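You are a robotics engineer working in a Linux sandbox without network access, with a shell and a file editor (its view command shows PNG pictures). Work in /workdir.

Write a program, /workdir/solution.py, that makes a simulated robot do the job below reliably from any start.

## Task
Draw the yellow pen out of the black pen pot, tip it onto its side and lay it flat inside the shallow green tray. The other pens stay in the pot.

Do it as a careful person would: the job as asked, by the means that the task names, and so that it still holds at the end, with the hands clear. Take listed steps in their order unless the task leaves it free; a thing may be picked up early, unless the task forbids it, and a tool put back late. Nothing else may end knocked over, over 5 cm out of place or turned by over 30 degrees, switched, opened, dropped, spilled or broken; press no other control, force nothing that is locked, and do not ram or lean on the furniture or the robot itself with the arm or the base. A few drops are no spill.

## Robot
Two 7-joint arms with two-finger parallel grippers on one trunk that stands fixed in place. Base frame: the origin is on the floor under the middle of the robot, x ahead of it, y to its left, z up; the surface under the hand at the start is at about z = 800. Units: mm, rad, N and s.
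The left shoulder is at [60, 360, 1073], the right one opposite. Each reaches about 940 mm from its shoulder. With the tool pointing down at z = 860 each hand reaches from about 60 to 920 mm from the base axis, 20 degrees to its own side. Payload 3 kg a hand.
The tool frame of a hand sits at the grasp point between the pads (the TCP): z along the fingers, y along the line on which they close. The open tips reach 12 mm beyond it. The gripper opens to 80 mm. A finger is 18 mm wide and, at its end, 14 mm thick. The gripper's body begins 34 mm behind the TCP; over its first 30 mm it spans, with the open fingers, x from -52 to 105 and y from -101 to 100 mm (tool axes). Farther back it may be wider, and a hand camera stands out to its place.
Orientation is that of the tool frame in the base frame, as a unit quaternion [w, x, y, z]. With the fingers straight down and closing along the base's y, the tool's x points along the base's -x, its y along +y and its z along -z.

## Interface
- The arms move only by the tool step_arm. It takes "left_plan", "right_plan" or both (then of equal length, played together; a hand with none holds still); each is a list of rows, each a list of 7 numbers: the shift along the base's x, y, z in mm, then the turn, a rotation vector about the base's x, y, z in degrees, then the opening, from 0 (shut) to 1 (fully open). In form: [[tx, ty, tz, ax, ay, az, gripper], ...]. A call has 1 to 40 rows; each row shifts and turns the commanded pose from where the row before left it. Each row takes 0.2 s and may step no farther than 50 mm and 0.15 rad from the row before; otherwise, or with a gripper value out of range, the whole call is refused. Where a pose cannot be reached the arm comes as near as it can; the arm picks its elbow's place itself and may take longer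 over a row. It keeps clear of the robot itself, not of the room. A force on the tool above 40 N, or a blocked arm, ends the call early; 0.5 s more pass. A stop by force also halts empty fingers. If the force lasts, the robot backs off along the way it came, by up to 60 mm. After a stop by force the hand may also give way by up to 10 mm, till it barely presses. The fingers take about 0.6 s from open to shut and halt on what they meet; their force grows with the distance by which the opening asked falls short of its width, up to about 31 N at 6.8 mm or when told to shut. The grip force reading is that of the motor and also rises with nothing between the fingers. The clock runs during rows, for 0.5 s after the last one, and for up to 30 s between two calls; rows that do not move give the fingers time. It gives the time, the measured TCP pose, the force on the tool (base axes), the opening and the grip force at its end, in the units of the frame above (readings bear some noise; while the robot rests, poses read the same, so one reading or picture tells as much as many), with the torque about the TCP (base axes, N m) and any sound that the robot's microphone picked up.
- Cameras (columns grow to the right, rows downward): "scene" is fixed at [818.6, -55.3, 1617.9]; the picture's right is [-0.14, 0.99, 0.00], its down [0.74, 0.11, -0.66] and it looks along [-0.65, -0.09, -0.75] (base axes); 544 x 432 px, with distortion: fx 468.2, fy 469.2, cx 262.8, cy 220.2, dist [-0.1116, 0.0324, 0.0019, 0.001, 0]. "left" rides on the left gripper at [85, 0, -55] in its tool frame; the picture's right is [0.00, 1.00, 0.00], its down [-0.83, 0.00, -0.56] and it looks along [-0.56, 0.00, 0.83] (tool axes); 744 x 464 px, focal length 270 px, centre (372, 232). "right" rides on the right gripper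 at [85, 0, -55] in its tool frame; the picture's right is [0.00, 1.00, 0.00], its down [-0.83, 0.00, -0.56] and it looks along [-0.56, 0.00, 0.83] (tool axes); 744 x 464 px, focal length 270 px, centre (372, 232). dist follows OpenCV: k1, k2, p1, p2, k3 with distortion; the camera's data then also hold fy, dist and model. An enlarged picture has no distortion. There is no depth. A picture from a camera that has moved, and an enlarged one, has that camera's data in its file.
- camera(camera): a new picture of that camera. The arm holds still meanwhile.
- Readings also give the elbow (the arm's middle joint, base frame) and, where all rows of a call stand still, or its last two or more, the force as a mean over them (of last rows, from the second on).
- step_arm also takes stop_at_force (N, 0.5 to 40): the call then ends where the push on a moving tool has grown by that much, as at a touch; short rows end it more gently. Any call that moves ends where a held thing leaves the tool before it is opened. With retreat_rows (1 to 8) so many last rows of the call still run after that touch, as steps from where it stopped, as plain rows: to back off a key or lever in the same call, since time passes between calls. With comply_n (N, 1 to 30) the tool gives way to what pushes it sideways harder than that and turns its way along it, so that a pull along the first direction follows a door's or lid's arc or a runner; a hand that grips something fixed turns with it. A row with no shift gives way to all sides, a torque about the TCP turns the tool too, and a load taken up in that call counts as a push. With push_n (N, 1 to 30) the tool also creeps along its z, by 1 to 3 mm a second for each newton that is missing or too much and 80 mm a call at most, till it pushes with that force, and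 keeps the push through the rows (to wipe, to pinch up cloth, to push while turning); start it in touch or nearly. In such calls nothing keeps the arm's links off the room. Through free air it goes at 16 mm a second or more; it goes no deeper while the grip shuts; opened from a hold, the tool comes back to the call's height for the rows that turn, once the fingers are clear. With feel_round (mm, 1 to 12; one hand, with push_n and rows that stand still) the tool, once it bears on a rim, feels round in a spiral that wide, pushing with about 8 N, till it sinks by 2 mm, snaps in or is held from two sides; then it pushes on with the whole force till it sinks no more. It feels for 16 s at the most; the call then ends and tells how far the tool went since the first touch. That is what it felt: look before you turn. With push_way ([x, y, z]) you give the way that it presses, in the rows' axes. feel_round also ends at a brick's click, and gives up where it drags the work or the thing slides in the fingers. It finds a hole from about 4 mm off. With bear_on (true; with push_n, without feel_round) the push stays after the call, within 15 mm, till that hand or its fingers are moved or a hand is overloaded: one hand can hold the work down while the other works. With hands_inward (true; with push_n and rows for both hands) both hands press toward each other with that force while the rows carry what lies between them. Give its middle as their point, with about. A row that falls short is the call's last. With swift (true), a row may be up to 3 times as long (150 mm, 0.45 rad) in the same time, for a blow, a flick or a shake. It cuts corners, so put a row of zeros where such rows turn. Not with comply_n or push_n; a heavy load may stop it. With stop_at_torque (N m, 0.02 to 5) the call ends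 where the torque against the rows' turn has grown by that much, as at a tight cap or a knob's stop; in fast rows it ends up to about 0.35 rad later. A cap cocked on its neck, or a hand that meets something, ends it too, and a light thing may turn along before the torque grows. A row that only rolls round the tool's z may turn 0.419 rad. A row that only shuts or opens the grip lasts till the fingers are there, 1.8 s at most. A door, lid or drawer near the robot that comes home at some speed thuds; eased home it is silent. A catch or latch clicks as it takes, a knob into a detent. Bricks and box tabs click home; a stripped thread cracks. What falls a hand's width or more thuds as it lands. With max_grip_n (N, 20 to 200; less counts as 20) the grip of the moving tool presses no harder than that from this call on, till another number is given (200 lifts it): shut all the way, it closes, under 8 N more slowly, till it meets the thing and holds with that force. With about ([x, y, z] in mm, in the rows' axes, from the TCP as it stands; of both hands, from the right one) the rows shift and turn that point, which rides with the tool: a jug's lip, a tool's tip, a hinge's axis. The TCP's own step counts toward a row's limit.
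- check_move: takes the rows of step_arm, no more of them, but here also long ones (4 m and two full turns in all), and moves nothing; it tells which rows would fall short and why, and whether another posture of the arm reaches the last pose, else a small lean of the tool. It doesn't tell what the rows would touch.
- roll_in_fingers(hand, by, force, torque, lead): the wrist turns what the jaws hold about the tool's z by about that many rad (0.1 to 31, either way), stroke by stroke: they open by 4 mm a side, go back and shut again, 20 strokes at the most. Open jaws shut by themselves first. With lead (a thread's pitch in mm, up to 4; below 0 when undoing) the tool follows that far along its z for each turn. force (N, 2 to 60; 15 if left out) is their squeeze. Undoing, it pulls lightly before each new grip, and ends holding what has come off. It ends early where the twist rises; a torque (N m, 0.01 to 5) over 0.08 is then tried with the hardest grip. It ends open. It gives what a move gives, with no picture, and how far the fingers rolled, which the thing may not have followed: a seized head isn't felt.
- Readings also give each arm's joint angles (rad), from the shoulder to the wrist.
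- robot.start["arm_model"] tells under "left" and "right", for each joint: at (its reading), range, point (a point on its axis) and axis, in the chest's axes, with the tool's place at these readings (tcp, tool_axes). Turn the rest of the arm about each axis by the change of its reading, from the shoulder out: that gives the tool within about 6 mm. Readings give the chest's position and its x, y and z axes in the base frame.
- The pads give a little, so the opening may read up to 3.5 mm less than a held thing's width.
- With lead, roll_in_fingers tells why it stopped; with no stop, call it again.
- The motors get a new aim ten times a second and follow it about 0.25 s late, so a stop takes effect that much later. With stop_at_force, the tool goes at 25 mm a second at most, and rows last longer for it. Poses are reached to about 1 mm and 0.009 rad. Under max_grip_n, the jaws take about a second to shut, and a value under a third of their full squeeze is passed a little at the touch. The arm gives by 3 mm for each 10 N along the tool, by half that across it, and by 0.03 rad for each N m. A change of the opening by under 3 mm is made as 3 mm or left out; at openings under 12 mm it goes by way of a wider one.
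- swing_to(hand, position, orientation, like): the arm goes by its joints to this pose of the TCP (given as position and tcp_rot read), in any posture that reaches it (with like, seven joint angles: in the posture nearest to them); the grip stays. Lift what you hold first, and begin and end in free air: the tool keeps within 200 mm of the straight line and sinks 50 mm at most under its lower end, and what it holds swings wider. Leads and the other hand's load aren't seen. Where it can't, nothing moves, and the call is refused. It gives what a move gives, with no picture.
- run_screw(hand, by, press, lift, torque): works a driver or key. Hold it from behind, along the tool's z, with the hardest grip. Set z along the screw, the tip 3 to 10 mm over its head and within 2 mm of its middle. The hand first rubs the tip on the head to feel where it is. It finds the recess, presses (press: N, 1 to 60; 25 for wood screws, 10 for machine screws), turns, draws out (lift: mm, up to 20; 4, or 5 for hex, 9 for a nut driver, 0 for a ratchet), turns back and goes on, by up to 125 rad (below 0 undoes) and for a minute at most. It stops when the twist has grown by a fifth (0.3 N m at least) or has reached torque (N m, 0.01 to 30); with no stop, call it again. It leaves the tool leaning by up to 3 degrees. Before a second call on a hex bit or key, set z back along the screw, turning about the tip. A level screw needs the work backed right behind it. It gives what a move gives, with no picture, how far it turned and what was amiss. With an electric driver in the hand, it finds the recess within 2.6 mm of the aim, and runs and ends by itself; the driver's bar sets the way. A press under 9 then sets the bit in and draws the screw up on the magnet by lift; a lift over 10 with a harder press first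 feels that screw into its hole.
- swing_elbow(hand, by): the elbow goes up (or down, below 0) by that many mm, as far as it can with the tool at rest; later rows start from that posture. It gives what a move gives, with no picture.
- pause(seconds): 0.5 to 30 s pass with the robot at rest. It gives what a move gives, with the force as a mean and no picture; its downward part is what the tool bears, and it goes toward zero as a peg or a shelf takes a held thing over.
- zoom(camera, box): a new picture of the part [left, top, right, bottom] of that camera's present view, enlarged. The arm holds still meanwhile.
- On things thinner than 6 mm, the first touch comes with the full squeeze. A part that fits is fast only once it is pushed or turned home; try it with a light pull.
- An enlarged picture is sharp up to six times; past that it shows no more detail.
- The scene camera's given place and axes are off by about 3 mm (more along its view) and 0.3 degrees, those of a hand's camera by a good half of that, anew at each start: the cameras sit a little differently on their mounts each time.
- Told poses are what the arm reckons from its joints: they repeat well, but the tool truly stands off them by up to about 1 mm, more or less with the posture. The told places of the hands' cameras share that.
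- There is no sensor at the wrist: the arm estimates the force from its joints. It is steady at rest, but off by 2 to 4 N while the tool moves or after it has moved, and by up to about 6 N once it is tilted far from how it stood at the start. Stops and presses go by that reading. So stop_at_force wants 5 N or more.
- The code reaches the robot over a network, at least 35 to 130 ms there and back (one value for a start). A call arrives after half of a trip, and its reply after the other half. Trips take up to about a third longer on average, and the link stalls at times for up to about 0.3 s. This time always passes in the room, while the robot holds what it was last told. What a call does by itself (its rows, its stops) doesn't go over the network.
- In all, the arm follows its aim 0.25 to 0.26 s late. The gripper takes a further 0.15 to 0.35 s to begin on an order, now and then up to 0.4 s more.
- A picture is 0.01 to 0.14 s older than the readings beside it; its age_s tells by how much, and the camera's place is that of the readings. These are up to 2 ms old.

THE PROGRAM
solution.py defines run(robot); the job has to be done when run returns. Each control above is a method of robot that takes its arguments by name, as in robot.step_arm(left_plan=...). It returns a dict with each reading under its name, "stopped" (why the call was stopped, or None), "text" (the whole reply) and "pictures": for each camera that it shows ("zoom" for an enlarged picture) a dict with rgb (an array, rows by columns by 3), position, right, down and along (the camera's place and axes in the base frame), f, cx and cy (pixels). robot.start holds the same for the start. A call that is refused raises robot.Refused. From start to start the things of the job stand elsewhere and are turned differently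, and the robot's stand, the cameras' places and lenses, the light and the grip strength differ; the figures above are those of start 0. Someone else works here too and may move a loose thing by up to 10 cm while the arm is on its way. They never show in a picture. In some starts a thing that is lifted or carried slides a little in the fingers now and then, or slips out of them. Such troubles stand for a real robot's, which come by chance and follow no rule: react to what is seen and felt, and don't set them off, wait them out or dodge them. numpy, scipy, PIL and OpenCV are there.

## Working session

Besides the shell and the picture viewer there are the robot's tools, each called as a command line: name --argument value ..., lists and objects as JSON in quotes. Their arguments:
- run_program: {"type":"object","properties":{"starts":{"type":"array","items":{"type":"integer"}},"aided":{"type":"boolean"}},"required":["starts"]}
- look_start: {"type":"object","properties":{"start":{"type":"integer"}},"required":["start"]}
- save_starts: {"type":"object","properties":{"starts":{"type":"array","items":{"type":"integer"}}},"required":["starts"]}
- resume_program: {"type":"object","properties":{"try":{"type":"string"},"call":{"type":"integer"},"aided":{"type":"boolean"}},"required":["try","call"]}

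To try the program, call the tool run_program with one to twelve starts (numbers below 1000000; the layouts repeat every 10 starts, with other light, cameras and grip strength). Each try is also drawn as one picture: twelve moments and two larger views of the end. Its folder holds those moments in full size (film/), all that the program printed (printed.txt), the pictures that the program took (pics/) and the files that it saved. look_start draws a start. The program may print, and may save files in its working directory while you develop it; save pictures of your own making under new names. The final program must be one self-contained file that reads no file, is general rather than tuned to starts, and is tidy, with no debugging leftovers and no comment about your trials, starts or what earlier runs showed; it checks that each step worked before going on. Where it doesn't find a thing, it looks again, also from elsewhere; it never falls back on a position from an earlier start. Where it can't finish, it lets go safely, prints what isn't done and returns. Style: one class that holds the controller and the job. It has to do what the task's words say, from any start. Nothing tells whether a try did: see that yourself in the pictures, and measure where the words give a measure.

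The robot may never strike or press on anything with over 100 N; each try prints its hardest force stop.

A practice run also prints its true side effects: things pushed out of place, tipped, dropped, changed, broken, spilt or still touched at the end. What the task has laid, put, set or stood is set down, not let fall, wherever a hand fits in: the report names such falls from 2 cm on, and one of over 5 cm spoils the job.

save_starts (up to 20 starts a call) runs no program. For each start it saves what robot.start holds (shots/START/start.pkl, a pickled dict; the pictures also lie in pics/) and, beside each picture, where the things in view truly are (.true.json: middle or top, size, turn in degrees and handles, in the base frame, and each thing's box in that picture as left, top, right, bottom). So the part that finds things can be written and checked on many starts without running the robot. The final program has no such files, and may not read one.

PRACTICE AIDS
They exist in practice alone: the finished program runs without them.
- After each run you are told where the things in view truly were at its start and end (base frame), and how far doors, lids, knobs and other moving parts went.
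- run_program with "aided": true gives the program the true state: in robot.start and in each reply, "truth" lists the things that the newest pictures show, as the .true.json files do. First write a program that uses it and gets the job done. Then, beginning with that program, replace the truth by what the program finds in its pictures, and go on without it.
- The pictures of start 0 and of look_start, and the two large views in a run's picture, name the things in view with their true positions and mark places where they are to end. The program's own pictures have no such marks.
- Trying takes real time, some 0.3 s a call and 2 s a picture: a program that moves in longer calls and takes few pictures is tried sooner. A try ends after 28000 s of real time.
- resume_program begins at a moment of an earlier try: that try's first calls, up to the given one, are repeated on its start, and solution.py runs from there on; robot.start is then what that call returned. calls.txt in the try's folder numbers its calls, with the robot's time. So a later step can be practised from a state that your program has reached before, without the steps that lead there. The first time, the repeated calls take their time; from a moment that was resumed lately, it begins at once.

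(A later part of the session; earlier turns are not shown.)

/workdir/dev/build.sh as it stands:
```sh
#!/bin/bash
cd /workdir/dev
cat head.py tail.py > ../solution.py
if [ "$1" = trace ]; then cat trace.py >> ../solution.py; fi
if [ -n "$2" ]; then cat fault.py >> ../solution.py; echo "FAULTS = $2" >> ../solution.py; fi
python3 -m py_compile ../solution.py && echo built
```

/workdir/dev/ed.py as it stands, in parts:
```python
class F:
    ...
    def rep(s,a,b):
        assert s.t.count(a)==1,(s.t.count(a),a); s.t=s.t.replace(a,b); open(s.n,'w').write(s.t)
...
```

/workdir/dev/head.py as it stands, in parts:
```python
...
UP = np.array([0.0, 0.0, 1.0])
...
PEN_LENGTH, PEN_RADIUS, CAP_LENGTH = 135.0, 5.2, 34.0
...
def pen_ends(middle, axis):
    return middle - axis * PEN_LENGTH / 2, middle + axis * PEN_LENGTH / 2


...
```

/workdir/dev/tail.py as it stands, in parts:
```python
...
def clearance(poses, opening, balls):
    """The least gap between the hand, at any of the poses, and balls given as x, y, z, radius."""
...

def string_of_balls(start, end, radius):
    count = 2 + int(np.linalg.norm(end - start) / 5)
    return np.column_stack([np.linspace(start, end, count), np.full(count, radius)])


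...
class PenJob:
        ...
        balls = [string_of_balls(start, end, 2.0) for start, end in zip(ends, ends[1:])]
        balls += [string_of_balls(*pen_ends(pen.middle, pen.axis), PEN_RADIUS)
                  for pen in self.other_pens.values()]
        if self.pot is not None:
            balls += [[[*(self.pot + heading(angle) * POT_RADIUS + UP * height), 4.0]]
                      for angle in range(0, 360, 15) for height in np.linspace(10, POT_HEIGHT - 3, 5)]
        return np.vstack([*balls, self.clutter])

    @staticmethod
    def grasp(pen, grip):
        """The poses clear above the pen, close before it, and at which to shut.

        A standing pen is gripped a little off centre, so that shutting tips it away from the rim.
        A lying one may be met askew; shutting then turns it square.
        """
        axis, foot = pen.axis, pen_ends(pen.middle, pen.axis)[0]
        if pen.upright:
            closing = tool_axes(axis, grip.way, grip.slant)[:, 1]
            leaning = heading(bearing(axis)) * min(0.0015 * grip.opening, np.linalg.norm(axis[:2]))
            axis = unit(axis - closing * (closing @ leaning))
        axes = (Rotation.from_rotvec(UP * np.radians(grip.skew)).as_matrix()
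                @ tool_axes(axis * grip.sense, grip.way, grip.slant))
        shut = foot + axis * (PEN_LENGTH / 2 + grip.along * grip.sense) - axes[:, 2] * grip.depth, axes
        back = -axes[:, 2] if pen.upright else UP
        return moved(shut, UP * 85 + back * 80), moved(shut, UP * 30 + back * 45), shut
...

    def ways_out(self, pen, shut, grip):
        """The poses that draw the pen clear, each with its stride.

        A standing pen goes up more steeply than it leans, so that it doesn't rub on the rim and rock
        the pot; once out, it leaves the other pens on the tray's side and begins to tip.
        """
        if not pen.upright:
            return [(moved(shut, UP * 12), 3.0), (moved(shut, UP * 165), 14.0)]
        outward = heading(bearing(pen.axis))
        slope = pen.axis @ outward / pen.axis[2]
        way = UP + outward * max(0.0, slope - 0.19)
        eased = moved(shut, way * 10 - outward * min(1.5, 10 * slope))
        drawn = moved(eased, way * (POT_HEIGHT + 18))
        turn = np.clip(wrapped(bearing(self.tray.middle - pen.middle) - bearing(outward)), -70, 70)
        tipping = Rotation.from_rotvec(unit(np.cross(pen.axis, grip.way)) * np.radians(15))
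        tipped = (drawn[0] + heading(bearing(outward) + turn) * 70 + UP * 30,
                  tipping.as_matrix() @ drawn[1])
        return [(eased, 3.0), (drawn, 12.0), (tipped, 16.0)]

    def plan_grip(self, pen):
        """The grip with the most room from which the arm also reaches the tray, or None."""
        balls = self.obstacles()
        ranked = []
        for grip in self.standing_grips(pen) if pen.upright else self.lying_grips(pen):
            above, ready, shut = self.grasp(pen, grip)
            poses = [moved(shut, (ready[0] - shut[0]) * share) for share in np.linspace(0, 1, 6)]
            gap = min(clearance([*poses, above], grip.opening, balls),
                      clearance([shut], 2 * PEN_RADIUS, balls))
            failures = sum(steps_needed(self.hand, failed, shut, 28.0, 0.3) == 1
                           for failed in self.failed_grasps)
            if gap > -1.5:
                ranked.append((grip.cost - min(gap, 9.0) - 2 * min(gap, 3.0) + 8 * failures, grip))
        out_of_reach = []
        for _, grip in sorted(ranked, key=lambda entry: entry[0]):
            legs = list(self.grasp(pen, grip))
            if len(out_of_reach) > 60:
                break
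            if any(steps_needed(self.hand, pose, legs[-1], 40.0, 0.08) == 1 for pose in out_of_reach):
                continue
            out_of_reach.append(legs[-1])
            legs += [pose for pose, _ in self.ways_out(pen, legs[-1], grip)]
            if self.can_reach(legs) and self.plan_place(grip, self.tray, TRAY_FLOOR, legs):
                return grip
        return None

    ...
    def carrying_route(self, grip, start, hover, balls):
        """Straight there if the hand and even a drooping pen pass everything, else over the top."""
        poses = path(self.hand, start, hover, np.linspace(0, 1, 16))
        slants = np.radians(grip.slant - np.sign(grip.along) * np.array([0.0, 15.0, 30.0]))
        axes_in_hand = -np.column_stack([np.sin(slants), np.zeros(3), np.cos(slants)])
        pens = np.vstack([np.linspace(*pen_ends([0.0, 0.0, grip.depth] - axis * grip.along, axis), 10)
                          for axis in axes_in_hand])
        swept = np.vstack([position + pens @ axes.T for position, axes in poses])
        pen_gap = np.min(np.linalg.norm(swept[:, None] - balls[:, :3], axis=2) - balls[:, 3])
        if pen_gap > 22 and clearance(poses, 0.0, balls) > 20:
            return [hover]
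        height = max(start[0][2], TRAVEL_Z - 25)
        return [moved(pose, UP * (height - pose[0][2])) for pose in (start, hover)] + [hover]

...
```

```bash
cd /workdir; ls runs/012_start18 runs/012_start18/pics | head -100; awk '/left the fingers/{f=1} f' runs/012_start18/trace.txt | cut -c1-260 | head -120
```

```text
runs/012_start18:
calls.txt
film
film.png
pics
printed.txt
solution.py
trace.txt

runs/012_start18/pics:
000_left.json
000_left.png
000_right.json
000_right.png
000_scene.json
000_scene.png
002_right.json
002_right.png
003_left.json
003_left.png
004_scene.json
004_scene.png
009_right.json
009_right.png
010_zoom.json
010_zoom.png
013_right.json
013_right.png
014_zoom.json
014_zoom.png
025_right.json
025_right.png
027_right.json
027_right.png
028_zoom.json
028_zoom.png
032_right.json
032_right.png
046_right.json
046_right.png
047_left.json
047_left.png
048_scene.json
048_scene.png
053_right.json
053_right.png
054_zoom.json
054_zoom.png
057_right.json
057_right.png
058_zoom.json
058_zoom.png
062_right.json
062_right.png
063_zoom.json
063_zoom.png
068_right.json
068_right.png
069_zoom.json
069_zoom.png
070_scene.json
070_scene.png
076_right.json
076_right.png
079_right.json
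079_right.png
080_zoom.json
080_zoom.png
084_right.json
084_right.png
092_right.json
092_right.png
097_right.json
097_right.png
104_right.json
104_right.png
105_zoom.json
105_zoom.png
109_right.json
109_right.png
110_zoom.json
110_zoom.png
113_right.json
113_right.png
114_zoom.json
114_zoom.png
118_right.json
118_right.png
119_zoom.json
119_zoom.png
PRINT Setback: the pen has left the fingers.
37 r 44.4 [506.7, 100.0, 1063.2] w 26.1 q [-0.1  0.6  0.8  1.6  0.5  1.3 -1.8]  
38 l 52.2 [329.9, 179.5, 1170.1] w 80.0 q [ 0.2 -0.8  0.3  2.5  0.2  1.4  0.4]  
38 r 52.2 [330.2, -179.7, 1169.5] w 26.1 q [-0.3 -1.   0.6  2.5  0.5  1.6  0. ]  
39 camera right
     TRUE gel pen [([580.0, 174.0, 805.0], 156.0, 90)]
40 camera left
41 camera scene
42 l 55.8 [340.7, 520.3, 1175.2] w 80.0 q [ 0.2 -0.9 -0.5  2.5 -0.4  1.5 -0.9]  
44 r 59.4 [520.9, 163.0, 1044.8] w 26.1 q [-1.6 -0.7  2.1  1.4  0.6  1.3 -0.1]  
45 camera right
46 zoom right
48 r 63.8 [636.7, 136.9, 1044.8] w 26.1 q [-2.  -0.9  2.4  1.   0.6  1.5 -1.5]  
49 camera right
50 zoom right
52 r 66.7 [574.7, 128.3, 1045.4] w 26.1 q [-1.8 -0.7  2.3  1.4  0.6  1.3 -0.9]  
53 camera right
54 zoom right
55 check right hand would fall short: row 2, 3 (row 2: the arm is stretched; short by 6.0 mm and 0.07 rad; no clear posture reaches the last pose from here; it
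57 r 72.2 [506.8, 247.2, 1045.7] w 26.1 q [-1.7 -1.   2.1  1.   0.8  1.5  0.9]  
58 camera right
59 zoom right
60 camera scene
  >> inspect ([580.0, 176.9, 809.6], [0.41, 0.91, -0.0], 4, ['orange', 'red', 'green'], [449.8, 172.3, 800.0])
  >> plan_place ([352.0, -112.0, 804.0], -90, 1)
  >> plan_grip (-180, -36, 46.0, 1)
63 r 80.2 [506.9, 247.1, 1045.6] w 46.0 q [-1.7 -1.   2.1  1.   0.8  1.5  0.9]  
64 r 82.7 [565.6, 143.6, 978.0] w 46.0 q [-1.7 -0.9  2.2  1.4  0.7  1.3 -0. ]  
65 camera right
66 r 87.5 [565.7, 144.3, 888.3] w 46.0 q [-1.7 -1.   2.3  1.5  0.8  1.1 -0.1]  
67 camera right
68 zoom right
69 r 91.6 [565.5, 144.0, 822.7] w 46.0 q [-1.7 -1.1  2.3  1.4  0.9  1.  -0.1]  
70 r 93.7 [565.3, 144.5, 814.5] w 46.0 q [-1.7 -1.1  2.3  1.4  0.9  1.  -0.1]  
71 camera right
72 r 95.4 [565.7, 144.4, 814.5] w 9.0 q [-1.8 -1.1  2.3  1.4  0.9  1.  -0.1]  
73 r 96.9 [565.8, 144.3, 824.4] w 9.0 q [-1.7 -1.1  2.3  1.4  0.9  1.  -0.1]  
74 r 99.7 [565.6, 144.5, 977.9] w 9.0 q [-1.7 -0.9  2.2  1.4  0.7  1.3 -0. ]  
  >> plan_place ([352.0, -112.0, 804.0], -90, 1)
76 r 105.7 [352.3, -76.6, 949.9] w 9.0 q [-0.5 -0.8  1.3  2.6  1.   1.1  1.6]  
77 camera right
     TRUE gel pen [([352.0, -109.0, 941.0], 0.0, 93)]
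  >> tray_below ([353.0, -114.0, 800.0], 90)
  >> plan_place ([353.0, -114.0, 804.0], -90, 1)
79 r 107.5 [353.2, -77.6, 950.1] w 9.0 q [-0.5 -0.8  1.3  2.6  1.   1.1  1.6]  
80 r 115.7 [353.2, -85.6, 846.5] w 9.0 q [-0.8 -0.7  1.7  2.6  1.3  0.8  1.4]  
81 camera right
     TRUE gel pen [([352.0, -117.0, 837.0], 0.0, 93)]
82 r 118.1 [353.0, -77.9, 820.1] w 9.0 q [-0.9 -0.8  1.9  2.6  1.4  0.8  1.4]  
83 r 119.5 [353.1, -78.3, 818.9] w 25.7 q [-0.9 -0.8  1.9  2.6  1.3  0.8  1.4]  
84 r 122.6 [352.5, -78.1, 1045.5] w 25.7 q [-0.4 -0.9  1.   2.5  0.8  1.3  1.7]  
86 r 128.0 [266.0, -201.9, 1045.0] w 25.7 q [ 0.2 -1.1  0.5  2.9  0.4  1.3 -0.1]  
87 camera right
     TRUE gel pen [([353.0, -111.0, 809.0], 0.0, 90)]
88 zoom right
90 r 132.4 [374.6, -257.3, 1045.0] w 25.7 q [ 0.3 -0.7  0.   2.8  0.   1.1 -1.5]  
91 camera right
92 zoom right
  >> inspect ([352.1, -106.8, 810.9], [0.01, -1.0, 0.0], 2, ['orange', 'red', 'green'], [449.8, 172.3, 800.0])
PRINT The yellow pen lies flat in the green tray.
94 r 136.5 [422.1, 145.0, 1062.6] w 25.7 q [ 0.4  0.3  0.6  1.8 -0.2  1.1  0.3]  
95 camera right
96 zoom right
98 r 140.8 [472.0, 139.3, 1063.3] w 25.7 q [ 0.3  0.4  0.7  1.7 -0.3  1.2 -1.1]  
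99 camera right
100 zoom right
```

```bash
cd /workdir; head -45 runs/012_start18/trace.txt | cut -c1-220; cat runs/012_start18/printed.txt; cat dev/zz.py
```

```text
FAULT carry 0.1
1 l 2.8 [330.0, 179.8, 1170.0] w 80.0 q [ 0.2 -0.8  0.3  2.5  0.2  1.4  0.4]  
1 r 2.8 [329.8, -179.9, 1170.4] w 80.0 q [ 0.4 -0.8  0.2  2.5  0.1  1.4  0.5]  
2 camera right
     TRUE key tray [([350.0, -116.0, 812.0], 90.0, 0)]
     TRUE pen pot [([450.0, 170.0, 843.0], 90.0, 0)]
     TRUE gel pen [([475.0, 170.0, 871.0], 0.0, 9)]
3 camera left
4 camera scene
5 l 6.5 [339.8, 519.5, 1174.9] w 80.0 q [ 0.2 -0.9 -0.5  2.5 -0.4  1.5 -0.9]  
7 r 9.8 [452.0, 144.5, 1063.9] w 80.0 q [ 0.6  0.3  0.4  1.7 -0.1  1.2  0.3]  
8 camera right
9 zoom right
11 r 14.1 [502.3, 137.5, 1063.6] w 80.0 q [ 0.4  0.4  0.6  1.6 -0.2  1.2 -1.1]  
12 camera right
13 zoom right
  >> inspect ([475.7, 171.2, 873.0], [0.14, -0.01, 0.99], 2, ['orange', 'red', 'green'], [449.8, 172.3, 800.0])
14 check right hand would fall short: row 4, 5 (row 4: the arm is stretched; short by 17.0 mm and 0.349 rad; another posture of the arm reaches the last pose)
15 check right hand would fall short: row 3, 4, 5, 6, 8 (row 3: the arm is stretched; short by 9.0 mm and 0.192 rad; another posture of the arm reaches the las
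16 check right hand would fall short: row 3, 4, 5, 6, 7, 8, 9 (row 3: the arm is stretched; short by 16.0 mm and 0.332 rad; another posture of the arm reaches 
17 check right hand would fall short: row 3 (row 3: the arm is stretched; short by 4.0 mm and 0.087 rad; another posture of the arm reaches the last pose)
  >> plan_place ([352.0, -113.0, 804.0], 90, 3)
  >> plan_grip (133, 47.5, 22, 1)
20 r 18.6 [502.4, 137.4, 1063.6] w 22.2 q [ 0.4  0.4  0.6  1.6 -0.2  1.2 -1.1]  
21 r 22.2 [534.2, 115.9, 1040.3] w 22.2 q [-0.1  0.8  0.8  1.5  0.6  1.3 -1.9]  
22 camera right
23 r 26.5 [512.6, 136.9, 969.7] w 22.2 q [-0.   0.8  0.8  1.6  0.6  1.2 -2. ]  
24 camera right
25 zoom right
26 r 30.0 [488.0, 161.4, 928.1] w 22.2 q [ 0.   0.9  0.8  1.6  0.6  1.1 -2. ]  
27 r 32.0 [483.9, 164.7, 921.0] w 22.2 q [ 0.   0.9  0.8  1.6  0.6  1.1 -2. ]  
28 camera right
29 r 33.6 [484.0, 164.6, 921.1] w 10.1 q [ 0.   0.9  0.8  1.6  0.6  1.1 -2. ]  
30 r 35.0 [482.4, 165.6, 930.9] w 10.1 q [ 0.   0.9  0.8  1.6  0.6  1.1 -2. ]  
31 r 37.5 [482.0, 165.9, 1034.1] w 10.1 q [-0.   0.7  0.9  1.6  0.7  1.2 -1.9]  
32 r 39.1 [506.7, 99.9, 1063.4] w 10.1 q [-0.1  0.6  0.8  1.6  0.5  1.3 -1.8]  
  >> plan_place ([352.0, -113.0, 804.0], 90, 3)
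34 r 40.2 [506.7, 100.1, 1063.2] w 10.1 q [-0.1  0.6  0.8  1.6  0.5  1.3 -1.8]  
35 r 41.4 [506.7, 100.0, 1063.2] w 24.2 q [-0.1  0.6  0.8  1.6  0.5  1.3 -1.8]  ['heard: thud, thud']
36 r 42.9 [506.7, 100.0, 1063.2] w 0.0 q [-0.1  0.6  0.8  1.6  0.5  1.3 -1.8]  
PRINT Setback: the pen has left the fingers.
37 r 44.4 [506.7, 100.0, 1063.2] w 26.1 q [-0.1  0.6  0.8  1.6  0.5  1.3 -1.8]  
38 l 52.2 [329.9, 179.5, 1170.1] w 80.0 q [ 0.2 -0.8  0.3  2.5  0.2  1.4  0.4]  
38 r 52.2 [330.2, -179.7, 1169.5] w 26.1 q [-0.3 -1.   0.6  2.5  0.5  1.6  0. ]  
39 camera right
FAULT carry 0.1
Setback: the pen has left the fingers.
The yellow pen lies flat in the green tray.
import sys,glob,cv2,numpy as np
rows=[]
for a in sys.argv[1:]:
    d,n=a.split(':'); fs=[f for f in sorted(glob.glob(f'/workdir/runs/{d}/pics/*zoom.png')) if int(f.split('/')[-1][:3])>=int(n)][:5]
    ims=[]
    for f in fs:
        im=cv2.resize(cv2.imread(f),(300,300),interpolation=cv2.INTER_AREA); cv2.putText(im,d[-2:]+':'+f.split('/')[-1][:3],(5,20),0,.6,(255,0,255),2); ims.append(im)
    while len(ims)<5: ims.append(ims[0]*0)
    rows.append(np.hstack(ims))
cv2.imwrite('/workdir/pics/m.png',np.vstack(rows))
```

View /workdir/runs/012_start18/film.png

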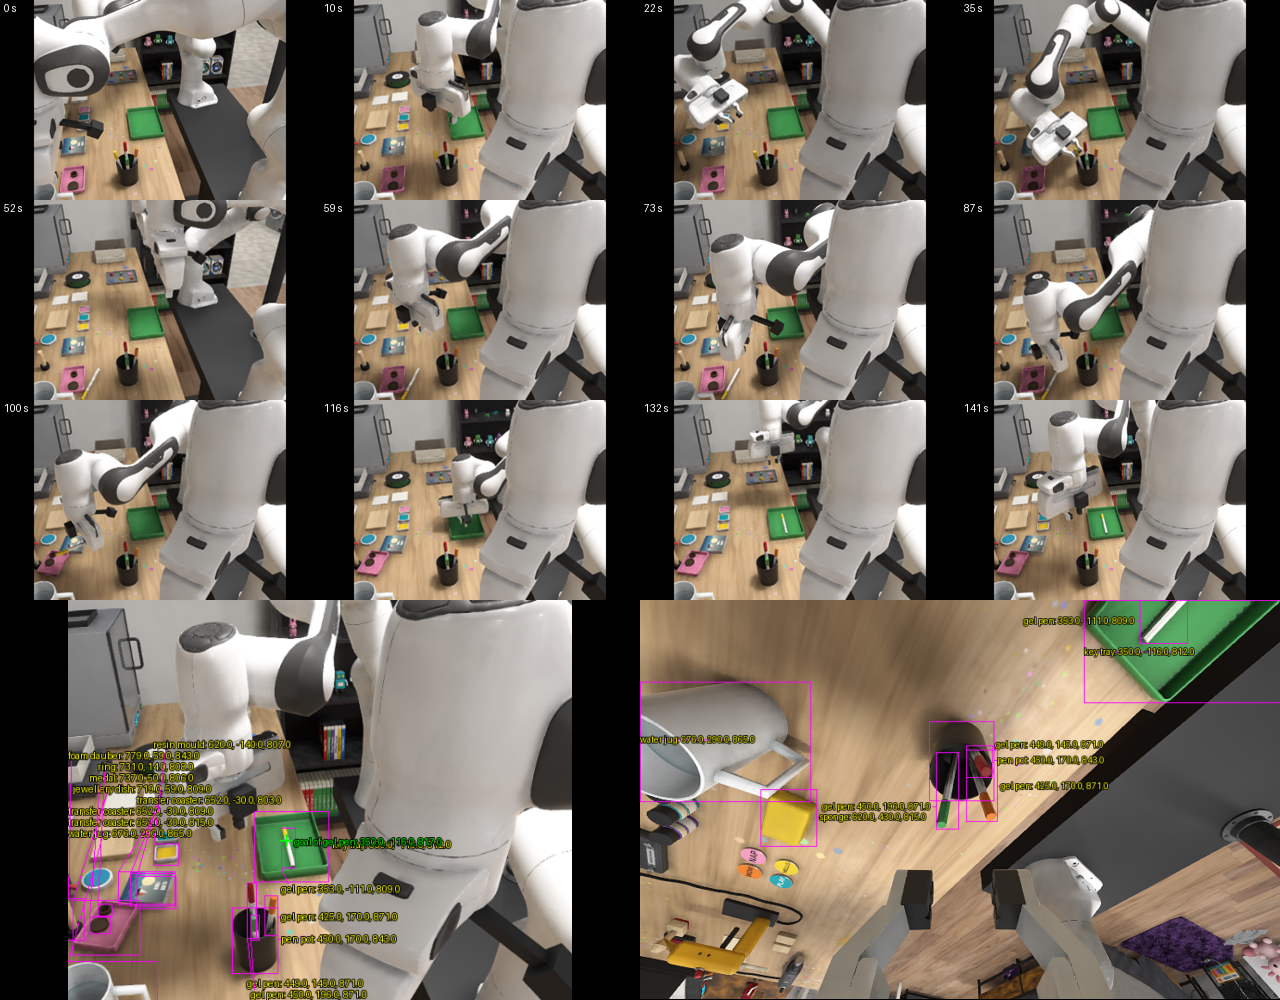

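```bash
cd /workdir; python3 - <<'E'
import cv2,numpy as np
fs=['076_right','079_right','084_right','080_zoom']
ims=[cv2.resize(cv2.imread(f'runs/012_start18/pics/{f}.png'),(744,464)) for f in fs]
cv2.imwrite('pics/m.png',np.vstack([np.hstack(ims[:2]),np.hstack(ims[2:])]))
E
ls runs/012_start18/film; sed -n 66,80p runs/012_start18/calls.txt | cut -c1-250
```

```text
00_0s.png
01_10s.png
02_22s.png
03_35s.png
04_52s.png
05_59s.png
06_73s.png
07_87s.png
08_100s.png
09_116s.png
10_132s.png
11_141s.png
66 87.5 s step_arm
67 87.6 s camera
68 87.8 s zoom
69 91.6 s step_arm
70 93.7 s step_arm
71 93.8 s camera
72 95.4 s step_arm
73 96.9 s step_arm
74 99.7 s step_arm
75 100.3 s check_move
76 105.7 s step_arm
77 105.9 s camera
78 106.4 s check_move
79 107.5 s step_arm
80 115.7 s step_arm
```

View /workdir/pics/m.png

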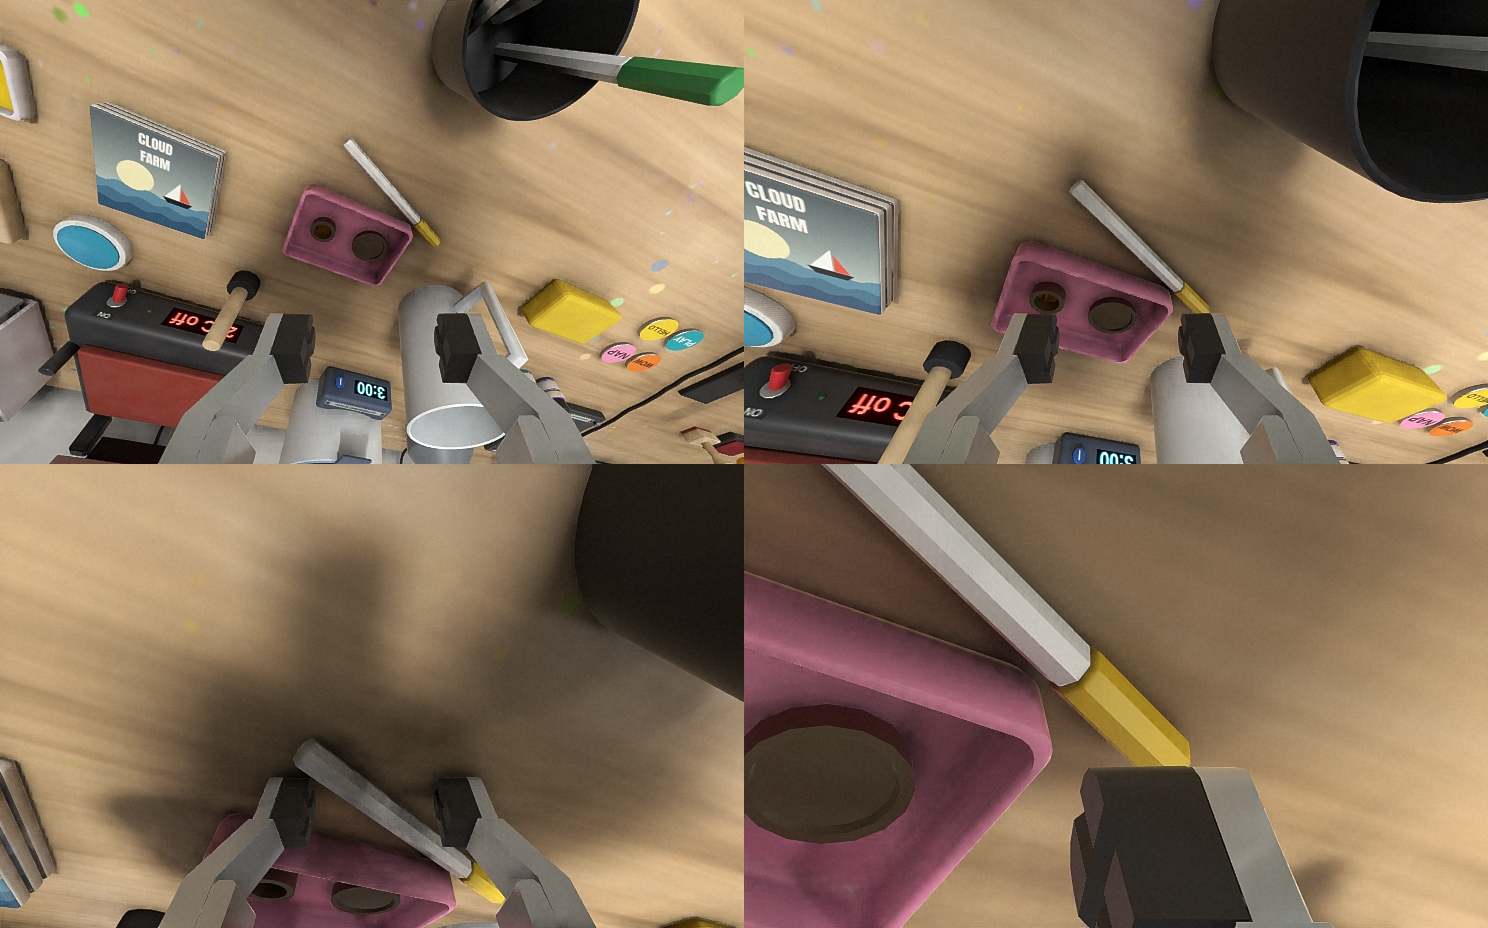

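```bash
cd /workdir; for s in 13 15 9; do echo == $s; awk '/left the fingers/{f=1} f' runs/012_start$s/trace.txt | grep -E '>> |TRUE|PRINT|heard' | cut -c1-200; grep -n heard runs/012_start$s/trace.txt | cut -c1-200; ls runs/012_start$s/pics | grep zoom.png | tr '\n' ' '; done
```

```text
== 13
PRINT Setback: the pen has left the fingers.
     TRUE gel pen [([441.0, 127.0, 862.0], -11.0, 35)]
  >> inspect ([441.9, 127.3, 862.3], [-0.48, 0.33, 0.81], 5, ['orange', 'red', 'green'], [449.8, 121.1, 800.0])
  >> plan_place ([405.7, -410.7, 804.0], -5, 1)
  >> plan_grip (142, 55.5, 32, 1)
  >> plan_place ([405.7, -410.7, 804.0], -5, 1)
     TRUE gel pen [([412.0, -412.0, 920.0], -143.0, 61)]
  >> tray_below ([407.0, -409.4, 800.0], 175)
  >> plan_place ([407.0, -409.4, 804.0], -5, 1)
     TRUE gel pen [([404.0, -409.0, 833.0], -133.0, 69)]
     TRUE key tray [([402.0, -412.0, 812.0], 174.0, 0)]
     TRUE gel pen [([408.0, -410.0, 809.0], -96.0, 90)]
  >> inspect ([408.8, -408.8, 807.6], [1.0, -0.09, 0.0], 2, ['orange', 'red', 'green'], [449.8, 121.1, 800.0])
PRINT The yellow pen lies flat in the green tray.
     TRUE pen pot [([449.0, 121.0, 843.0], 90.0, 0)]
35:31 r 39.9 [486.6, 110.6, 1034.8] w 24.1 q [-0.1  1.1  1.2  1.3  0.1  1.7 -1.8]  ['heard: thud']
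010_zoom.png 014_zoom.png 026_zoom.png 052_zoom.png 056_zoom.png 061_zoom.png 065_zoom.png 071_zoom.png 081_zoom.png 108_zoom.png 112_zoom.png 117_zoom.png 122_zoom.png == 15
PRINT Setback: the pen has left the fingers.
     TRUE gel pen [([354.0, 109.0, 862.0], 2.0, 34)]
  >> inspect ([355.0, 109.2, 863.7], [-0.1, -0.53, 0.84], 5, ['orange', 'red', 'green'], [352.4, 123.5, 800.0])
  >> plan_place ([345.3, -290.2, 804.0], -37, 1)
  >> plan_grip (174, 55.5, 32, 1)
     TRUE gel pen [([354.0, 108.0, 862.0], 2.0, 34)]
  >> plan_place ([345.3, -290.2, 804.0], -37, 1)
     TRUE gel pen [([343.0, -289.0, 943.0], -143.0, 87)]
  >> tray_below ([345.6, -293.1, 800.0], 146)
  >> plan_place ([345.6, -293.1, 804.0], -34, 1)
     TRUE gel pen [([337.0, -288.0, 847.0], -141.0, 87)]
     TRUE gel pen [([345.0, -291.0, 809.0], -127.0, 90)]
  >> inspect ([345.7, -289.1, 810.3], [0.82, -0.58, 0.04], 2, ['orange', 'red', 'green'], [352.4, 123.5, 800.0])
PRINT The yellow pen lies flat in the green tray.
010_zoom.png 014_zoom.png 024_zoom.png 049_zoom.png 053_zoom.png 058_zoom.png 062_zoom.png 067_zoom.png 079_zoom.png 106_zoom.png 110_zoom.png 115_zoom.png 119_zoom.png 123_zoom.png == 9
PRINT Setback: the pen has left the fingers.
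     TRUE gel pen [([356.0, 132.0, 862.0], -15.0, 33)]
  >> inspect ([354.9, 130.7, 862.1], [-0.08, 0.56, 0.82], 5, ['orange', 'red', 'green'], [348.3, 119.3, 800.0])
  >> plan_place ([277.7, -127.5, 804.0], 100, 1)
  >> plan_grip (106, 55.5, 32, 1)
  >> plan_place ([277.7, -127.5, 804.0], 100, 1)
     TRUE gel pen [([276.0, -126.0, 943.0], 4.0, 84)]
  >> tray_below ([279.5, -131.1, 800.0], 100)
  >> plan_place ([279.5, -131.1, 804.0], 100, 1)
     TRUE gel pen [([281.0, -138.0, 846.0], 5.0, 84)]
     TRUE gel pen [([275.0, -131.0, 809.0], 7.0, 90)]
  >> inspect ([273.9, -129.1, 807.2], [-0.17, 0.98, 0.0], 2, ['orange', 'red', 'green'], [348.3, 119.3, 800.0])
PRINT The yellow pen lies flat in the green tray.
33:29 r 37.0 [387.2, 110.3, 1033.7] w 23.9 q [ 0.1  0.6  0.7  1.7  0.6  1.6 -2.1]  ['heard: thud']
010_zoom.png 014_zoom.png 024_zoom.png 050_zoom.png 054_zoom.png 059_zoom.png 063_zoom.png 068_zoom.png 078_zoom.png 104_zoom.png 109_zoom.png 113_zoom.png 118_zoom.png 
```

```bash
cd /workdir; python3 - <<'E'
import cv2,numpy as np,glob
rows=[]
for s,ns in ((13,(14,52,56,81,117,122)),(15,(14,49,53,79,115,119)),(9,(14,50,54,78,113,118))):
    ims=[]
    for n in ns:
        im=cv2.resize(cv2.imread(f'runs/012_start{s}/pics/{n:03d}_zoom.png'),(270,270),interpolation=cv2.INTER_AREA); cv2.putText(im,f'{s}:{n}',(5,20),0,.6,(255,0,255),2); ims.append(im)
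    rows.append(np.hstack(ims))
cv2.imwrite('pics/m.png',np.vstack(rows))
E
```

```text
(no output)
```

View /workdir/pics/m.png

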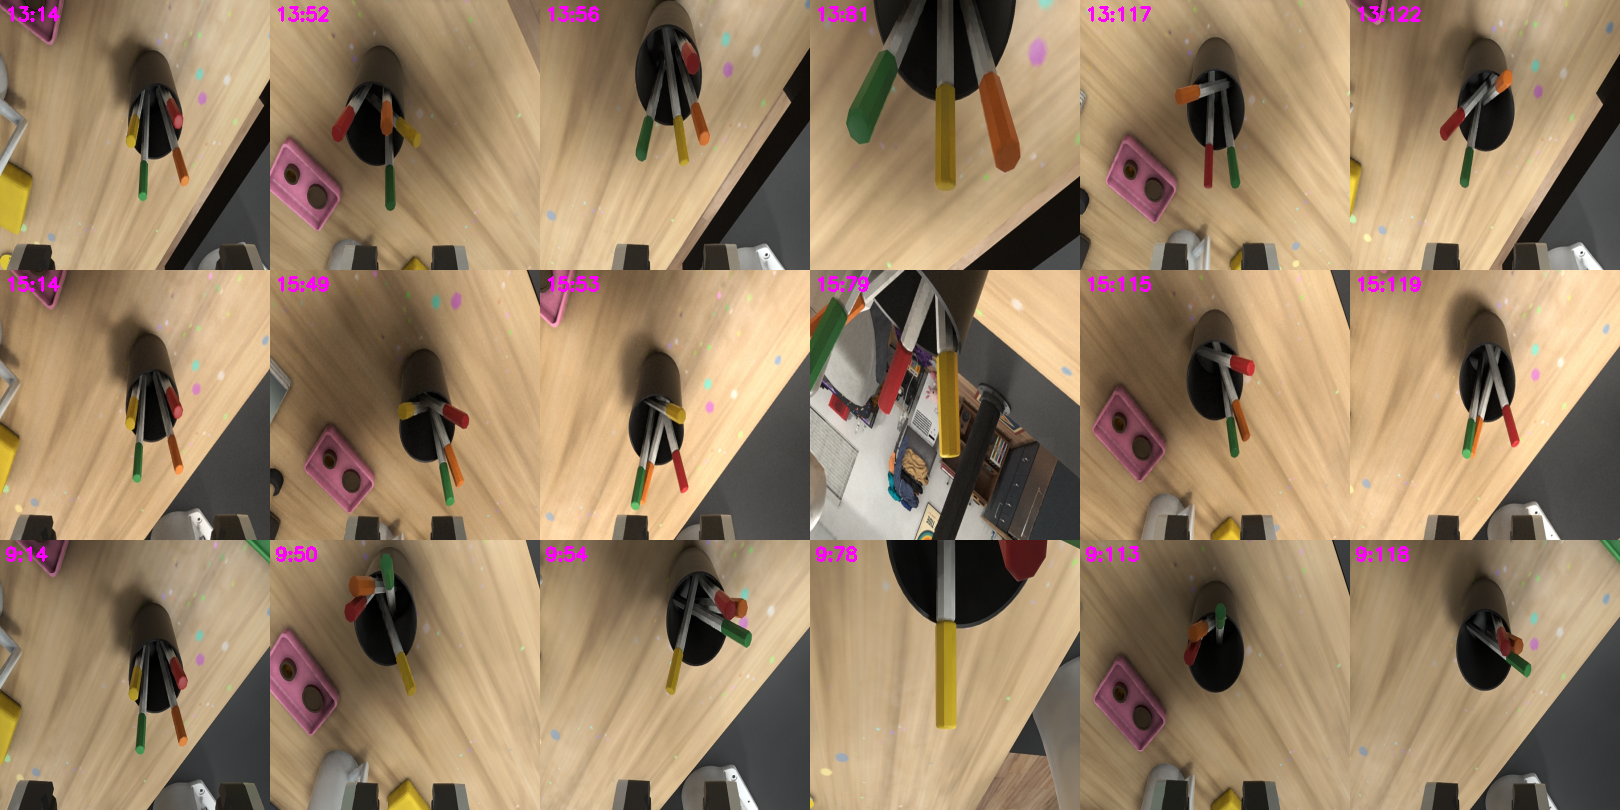

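```bash
cd /workdir/dev; cp head.py head_v8.py; cp tail.py tail_v8.py; cat ed.py; cat pg.py; python3 - <<'E'
from ed import F
f=F('tail.py')
f.rep('''def string_of_balls(start, end, radius):''','''def pen_clearance(points, balls):
    """The least gap between the balls and a pen whose axis passes through these points."""
    return np.min(np.linalg.norm(points[:, None] - balls[:, :3], axis=2) - balls[:, 3]) - PEN_RADIUS


def string_of_balls(start, end, radius):''')
f.rep('''    def ways_out(self, pen, shut, grip):''','''    @staticmethod
    def swing(pen, grip):
        """The points that a pen met askew passes through as the fingers turn it square."""
        pivot = pen.middle + pen.axis * grip.along * grip.sense
        line = np.linspace(*pen_ends(pen.middle, pen.axis), 16) - pivot
        turns = Rotation.from_rotvec(np.outer([0.5, 1.0], UP * np.radians(grip.skew)))
        return pivot + np.vstack([turn.apply(line) for turn in turns])

    def ways_out(self, pen, shut, grip):''')
f.rep('''                      clearance([shut], 2 * PEN_RADIUS, balls))
''','''                      clearance([shut], 2 * PEN_RADIUS, balls),
                      pen_clearance(self.swing(pen, grip), balls) if grip.skew else np.inf)
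''')
f.rep('''        pen_gap = np.min(np.linalg.norm(swept[:, None] - balls[:, :3], axis=2) - balls[:, 3])
        if pen_gap > 22 and clearance(poses, 0.0, balls) > 20:''','''        if pen_clearance(swept, balls) > 17 and clearance(poses, 0.0, balls) > 20:''')
E
git diff --stat 2>/dev/null; diff tail_v8.py tail.py
```

```text
class F:
    def __init__(s,n): s.n='/workdir/dev/'+n; s.t=open(s.n).read()
    def rep(s,a,b):
        assert s.t.count(a)==1,(s.t.count(a),a); s.t=s.t.replace(a,b); open(s.n,'w').write(s.t)
    def between(s,a,b,new):
        assert s.t.count(a)==1,(s.t.count(a),a)
        i=s.t.index(a); j=s.t.index(b,i+1); s.t=s.t[:i]+new+s.t[j:]; open(s.n,'w').write(s.t)
import sys,numpy as np,time
exec(open('head.py').read()); exec(open('tail.py').read())
def P(m,a):
    a=unit(a); m=np.array(m,float); return SimpleNamespace(middle=m,axis=a,cap=m+a*50.5,upright=abs(a[2])>.6)
class R: start={}; Refused=Exception
def test(pen,pot,tray,hand='right'):
    J=PenJob(R); J.hand=hand; J.tray=SimpleNamespace(middle=np.array([*tray[:2],800.]),yaw=tray[2])
    J.other_pens={a:P(np.array([*pot,871])+heading(a)*25,UP+heading(a)*.165) for a in (90,180,270)}
    J.pot=pot_round([pen,*J.other_pens.values()]) if pen.upright else np.array([*pot,800.])
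    balls=J.obstacles(); out=[]; t=time.time()
    for g in J.standing_grips(pen) if pen.upright else J.lying_grips(pen):
        a,r,s=J.grasp(pen,g); poses=[moved(s,(r[0]-s[0])*k) for k in np.linspace(0,1,6)]
        gap=min(clearance([*poses,a],g.opening,balls),clearance([s],10.4,balls))
        if gap>.5: out.append((round(g.cost-min(gap,9),1),round(gap,1),g.sense,g.slant,g.along,g.opening,g.skew,round(bearing(g.way)),round(np.degrees(np.arccos(-s[1][2,2])))))
    print(np.round(J.pot,1),len(out),round(time.time()-t,1)); [print('   ',*o) for o in sorted(out)[:3]]
test(P((425,120,871),(.165,0,1)),(400,120),(339,-332,73))
test(P((475,170,871),(.165,0,1)),(450,170),(339,-332,73))
test(P((462,120,862),(.54,-.21,.82)),(450,120),(339,-332,73))
test(P((342,127,862),(-.45,.33,.83)),(350,120),(278,-133,100))
test(P((394,-73,821),(-.1,.98,.17)),(450,170),(350,-116,90))
test(P((417,42,820),(.3,.93,-.21)),(400,120),(402,-73,-3))
92a93,97
> def pen_clearance(points, balls):
>     """The least gap between the balls and a pen whose axis passes through these points."""
>     return np.min(np.linalg.norm(points[:, None] - balls[:, :3], axis=2) - balls[:, 3]) - PEN_RADIUS
> 
> 
399a405,412
>     @staticmethod
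>     def swing(pen, grip):
>         """The points that a pen met askew passes through as the fingers turn it square."""
>         pivot = pen.middle + pen.axis * grip.along * grip.sense
>         line = np.linspace(*pen_ends(pen.middle, pen.axis), 16) - pivot
>         turns = Rotation.from_rotvec(np.outer([0.5, 1.0], UP * np.radians(grip.skew)))
>         return pivot + np.vstack([turn.apply(line) for turn in turns])
> 
427c440,441
<                       clearance([shut], 2 * PEN_RADIUS, balls))
---
>                       clearance([shut], 2 * PEN_RADIUS, balls),
>                       pen_clearance(self.swing(pen, grip), balls) if grip.skew else np.inf)
495,496c509
<         pen_gap = np.min(np.linalg.norm(swept[:, None] - balls[:, :3], axis=2) - balls[:, 3])
<         if pen_gap > 22 and clearance(poses, 0.0, balls) > 20:
---
>         if pen_clearance(swept, balls) > 17 and clearance(poses, 0.0, balls) > 20:
```

```bash
cd /workdir/dev; ./build.sh trace '("carry",0.1)'
```

```text
built
```

run_program --starts '[18,13,2,7]' --aided true

```text
start 18: the program ran to its end; ended at 155 s after 104 calls; force stops 0; side effects: gel pen was pushed out of place; gel pen was pushed out of place; picture: runs/013_start18/film.png
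truly, at the start (base frame, mm): gel pen middle [475.0, 170.0, 871.0], turned 0.0 degrees; key tray middle [350.0, -116.0, 812.0], turned 90.0 degrees; water jug middle [676.0, 290.0, 865.0], turned -180.0 degrees; resin mould middle [620.0, -140.0, 807.0], turned 90.0 degrees; resin mould middle [620.0, -205.0, 807.0], turned 90.0 degrees; resin mould middle [620.0, -270.0, 807.0], turned 90.0 degrees; sponge middle [620.0, 430.0, 815.0]; transfer coaster middle [650.0, -20.0, 815.0], turned 90.0 degrees; transfer coaster middle [650.0, -20.0, 809.0], turned 90.0 degrees; gel pen middle [450.0, 196.0, 871.0], turned 90.0 degrees; transfer coaster middle [650.0, -20.0, 803.0], turned 90.0 degrees; wooden plaque middle [740.0, -210.0, 809.0], turned 90.0 degrees; settled paint pot middle [770.0, 450.0, 823.0], turned 94.0 degrees; gel pen middle [425.0, 170.0, 871.0], turned 180.0 degrees; gel pen middle [450.0, 145.0, 871.0], turned -90.0 degrees; paint dish middle [760.0, -80.0, 807.0], turned 90.0 degrees
truly, at the end (base frame, mm): gel pen middle [351.0, -115.0, 809.0], turned -178.0 degrees; key tray middle [350.0, -116.0, 812.0], turned 90.0 degrees; gel pen middle [471.0, 176.0, 868.0], turned 96.0 degrees; gel pen middle [438.0, 168.0, 862.0], turned -65.0 degrees; gel pen middle [443.0, 183.0, 863.0], turned -166.0 degrees; pen pot middle [450.0, 170.0, 843.0], turned 90.0 degrees; ring middle [640.0, 125.0, 808.0], turned 90.0 degrees; jewellery dish middle [640.0, 150.0, 809.0], turned 90.0 degrees; medal middle [640.0, 175.0, 806.0], turned 90.0 degrees; water jug middle [676.0, 290.0, 865.0], turned -180.0 degrees; transfer coaster middle [650.0, -20.0, 815.0], turned 90.0 degrees; transfer coaster middle [650.0, -20.0, 809.0], turned 90.0 degrees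; transfer coaster middle [650.0, -20.0, 803.0], turned 90.0 degrees; foam dauber middle [750.0, 70.0, 842.0], turned 90.0 degrees; resin mould middle [620.0, -140.0, 807.0], turned 90.0 degrees; sponge middle [620.0, 430.0, 815.0]
FAULT carry 0.1
Setback: the pen has left the fingers.
The yellow pen lies flat in the green tray.

start 13: the program ran to its end; ended at 212 s after 136 calls; force stops 0; side effects: none; picture: runs/013_start13/film.png
truly, at the start (base frame, mm): gel pen middle [475.0, 120.0, 871.0], turned 0.0 degrees; key tray middle [404.0, -412.0, 812.0], turned 174.0 degrees; gel pen middle [450.0, 95.0, 871.0], turned -90.0 degrees; gel pen middle [425.0, 120.0, 871.0], turned 180.0 degrees; gel pen middle [450.0, 146.0, 871.0], turned 90.0 degrees; pen pot middle [450.0, 120.0, 843.0], turned 90.0 degrees; wooden bead middle [422.0, -588.0, 813.0], turned 90.0 degrees; letter cube middle [362.0, -586.0, 812.0], turned 106.0 degrees; coat button middle [479.0, -588.0, 806.0], turned 11.0 degrees; sorting tray middle [420.0, -620.0, 808.0], turned 90.0 degrees; letter cube middle [421.0, -653.0, 812.0], turned 87.0 degrees; transfer coaster middle [650.0, -70.0, 815.0], turned 90.0 degrees; wooden bead middle [477.0, -653.0, 813.0], turned 90.0 degrees; ring middle [640.0, 75.0, 808.0], turned 90.0 degrees; transfer coaster middle [650.0, -70.0, 809.0], turned 90.0 degrees; coat button middle [364.0, -655.0, 806.0], turned 141.0 degrees
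truly, at the end (base frame, mm): gel pen middle [408.0, -410.0, 809.0], turned -93.0 degrees; key tray middle [404.0, -412.0, 812.0], turned 174.0 degrees; gel pen middle [448.0, 95.0, 871.0], turned -90.0 degrees; gel pen middle [425.0, 120.0, 871.0], turned 180.0 degrees; gel pen middle [450.0, 146.0, 871.0], turned 90.0 degrees; pen pot middle [450.0, 120.0, 843.0], turned 90.0 degrees; ring middle [640.0, 75.0, 808.0], turned 90.0 degrees; jewellery dish middle [640.0, 100.0, 809.0], turned 90.0 degrees; medal middle [640.0, 125.0, 806.0], turned 90.0 degrees; water jug middle [676.0, 240.0, 865.0], turned -180.0 degrees; transfer coaster middle [650.0, -70.0, 815.0], turned 90.0 degrees; transfer coaster middle [650.0, -70.0, 809.0], turned 90.0 degrees; transfer coaster middle [650.0, -70.0, 803.0], turned 90.0 degrees; foam dauber middle [750.0, 20.0, 842.0], turned 90.0 degrees; resin mould middle [620.0, -190.0, 807.0], turned 90.0 degrees; sponge middle [620.0, 380.0, 815.0]
truly, parts that move: heat press switch turns from 0 (shut) to 50 (open) degrees: -0 at the start, -0 to -0 on the way, -0 at the end
FAULT carry 0.1
Setback: the pen has left the fingers.
Setback: the fingers did not get the pen.
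The yellow pen lies flat in the green tray.

start 2: the program ran to its end; ended at 207 s after 139 calls; force stops 0; side effects: none; picture: runs/013_start2/film.png
truly, at the start (base frame, mm): gel pen middle [425.0, 120.0, 871.0], turned 0.0 degrees; key tray middle [402.0, -73.0, 812.0], turned -3.0 degrees; water jug middle [626.0, 240.0, 865.0], turned -180.0 degrees; resin mould middle [570.0, -255.0, 807.0], turned 90.0 degrees; resin mould middle [570.0, -320.0, 807.0], turned 90.0 degrees; wooden plaque middle [690.0, -260.0, 809.0], turned 90.0 degrees; resin mould middle [570.0, -190.0, 807.0], turned 90.0 degrees; sponge middle [570.0, 380.0, 815.0]; uv curing lamp start button middle [834.0, -360.0, 912.0], slid to -0.0 (shut 0.0, open 2.0); medal middle [590.0, 125.0, 806.0], turned 90.0 degrees; settled paint pot middle [720.0, 400.0, 823.0], turned 94.0 degrees; art board middle [600.0, -440.0, 812.0], turned 90.0 degrees; gel pen middle [400.0, 146.0, 871.0], turned 90.0 degrees; art board middle [600.0, -440.0, 807.0], turned 90.0 degrees; paint dish middle [710.0, -130.0, 807.0], turned 90.0 degrees; art board middle [600.0, -440.0, 802.0], turned 90.0 degrees
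truly, at the end (base frame, mm): gel pen middle [404.0, -67.0, 809.0], turned 87.0 degrees; key tray middle [402.0, -73.0, 812.0], turned -3.0 degrees; gel pen middle [400.0, 95.0, 871.0], turned -90.0 degrees; gel pen middle [375.0, 120.0, 871.0], turned 180.0 degrees; gel pen middle [400.0, 146.0, 871.0], turned 90.0 degrees; pen pot middle [400.0, 120.0, 843.0], turned 90.0 degrees; ring middle [590.0, 75.0, 808.0], turned 90.0 degrees; jewellery dish middle [590.0, 100.0, 809.0], turned 90.0 degrees; medal middle [590.0, 125.0, 806.0], turned 90.0 degrees; water jug middle [626.0, 240.0, 865.0], turned -180.0 degrees; transfer coaster middle [600.0, -70.0, 815.0], turned 90.0 degrees; transfer coaster middle [600.0, -70.0, 809.0], turned 90.0 degrees; transfer coaster middle [600.0, -70.0, 803.0], turned 90.0 degrees; foam dauber middle [700.0, 20.0, 842.0], turned 90.0 degrees; resin mould middle [570.0, -190.0, 807.0], turned 90.0 degrees; sponge middle [570.0, 380.0, 815.0]
truly, parts that move: uv curing lamp start button slides from 0 (shut) to 2 (open) mm: -0 at the start, -0 to -0 on the way, -0 at the end; glue gun switch turns from 0 (shut) to 50 (open) degrees: 0 at the start, 0 to 0 on the way, 0 at the end; heat press switch turns from 0 (shut) to 50 (open) degrees: -0 at the start, -0 to -0 on the way, -0 at the end
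FAULT carry 0.1
Setback: the pen has left the fingers.
Setback: the fingers did not get the pen.
The yellow pen lies flat in the green tray.

start 7: the program ran to its end; ended at 137 s after 103 calls; force stops 0; side effects: none; picture: runs/013_start7/film.png
truly, at the start (base frame, mm): gel pen middle [425.0, 170.0, 871.0], turned 0.0 degrees; key tray middle [335.0, -149.0, 812.0], turned 74.0 degrees; water jug middle [626.0, 290.0, 865.0], turned -180.0 degrees; gel pen middle [400.0, 196.0, 871.0], turned 90.0 degrees; gel pen middle [400.0, 145.0, 871.0], turned -90.0 degrees; gel pen middle [375.0, 170.0, 871.0], turned 180.0 degrees; resin mould middle [570.0, -270.0, 807.0], turned 90.0 degrees; resin mould middle [570.0, -205.0, 807.0], turned 90.0 degrees; medal middle [590.0, 175.0, 806.0], turned 90.0 degrees; pen pot middle [400.0, 170.0, 843.0], turned 90.0 degrees; jewellery dish middle [590.0, 150.0, 809.0], turned 90.0 degrees; resin mould middle [570.0, -140.0, 807.0], turned 90.0 degrees; ring middle [590.0, 125.0, 808.0], turned 90.0 degrees; sponge middle [570.0, 430.0, 815.0]; art board middle [600.0, -390.0, 812.0], turned 90.0 degrees; art board middle [600.0, -390.0, 807.0], turned 90.0 degrees
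truly, at the end (base frame, mm): gel pen middle [335.0, -147.0, 809.0], turned -16.0 degrees; key tray middle [335.0, -149.0, 812.0], turned 74.0 degrees; gel pen middle [399.0, 145.0, 871.0], turned -90.0 degrees; gel pen middle [375.0, 170.0, 871.0], turned 180.0 degrees; gel pen middle [400.0, 196.0, 871.0], turned 90.0 degrees; pen pot middle [400.0, 170.0, 843.0], turned 90.0 degrees; ring middle [590.0, 125.0, 808.0], turned 90.0 degrees; jewellery dish middle [590.0, 150.0, 809.0], turned 90.0 degrees; medal middle [590.0, 175.0, 806.0], turned 90.0 degrees; water jug middle [626.0, 290.0, 865.0], turned -180.0 degrees; transfer coaster middle [600.0, -20.0, 815.0], turned 90.0 degrees; transfer coaster middle [600.0, -20.0, 809.0], turned 90.0 degrees; transfer coaster middle [600.0, -20.0, 803.0], turned 90.0 degrees; foam dauber middle [700.0, 70.0, 842.0], turned 90.0 degrees; sponge middle [570.0, 430.0, 815.0]; resin mould middle [570.0, -140.0, 807.0], turned 90.0 degrees
FAULT carry 0.1
Setback: the pen has left the fingers.
The yellow pen lies flat in the green tray.
```

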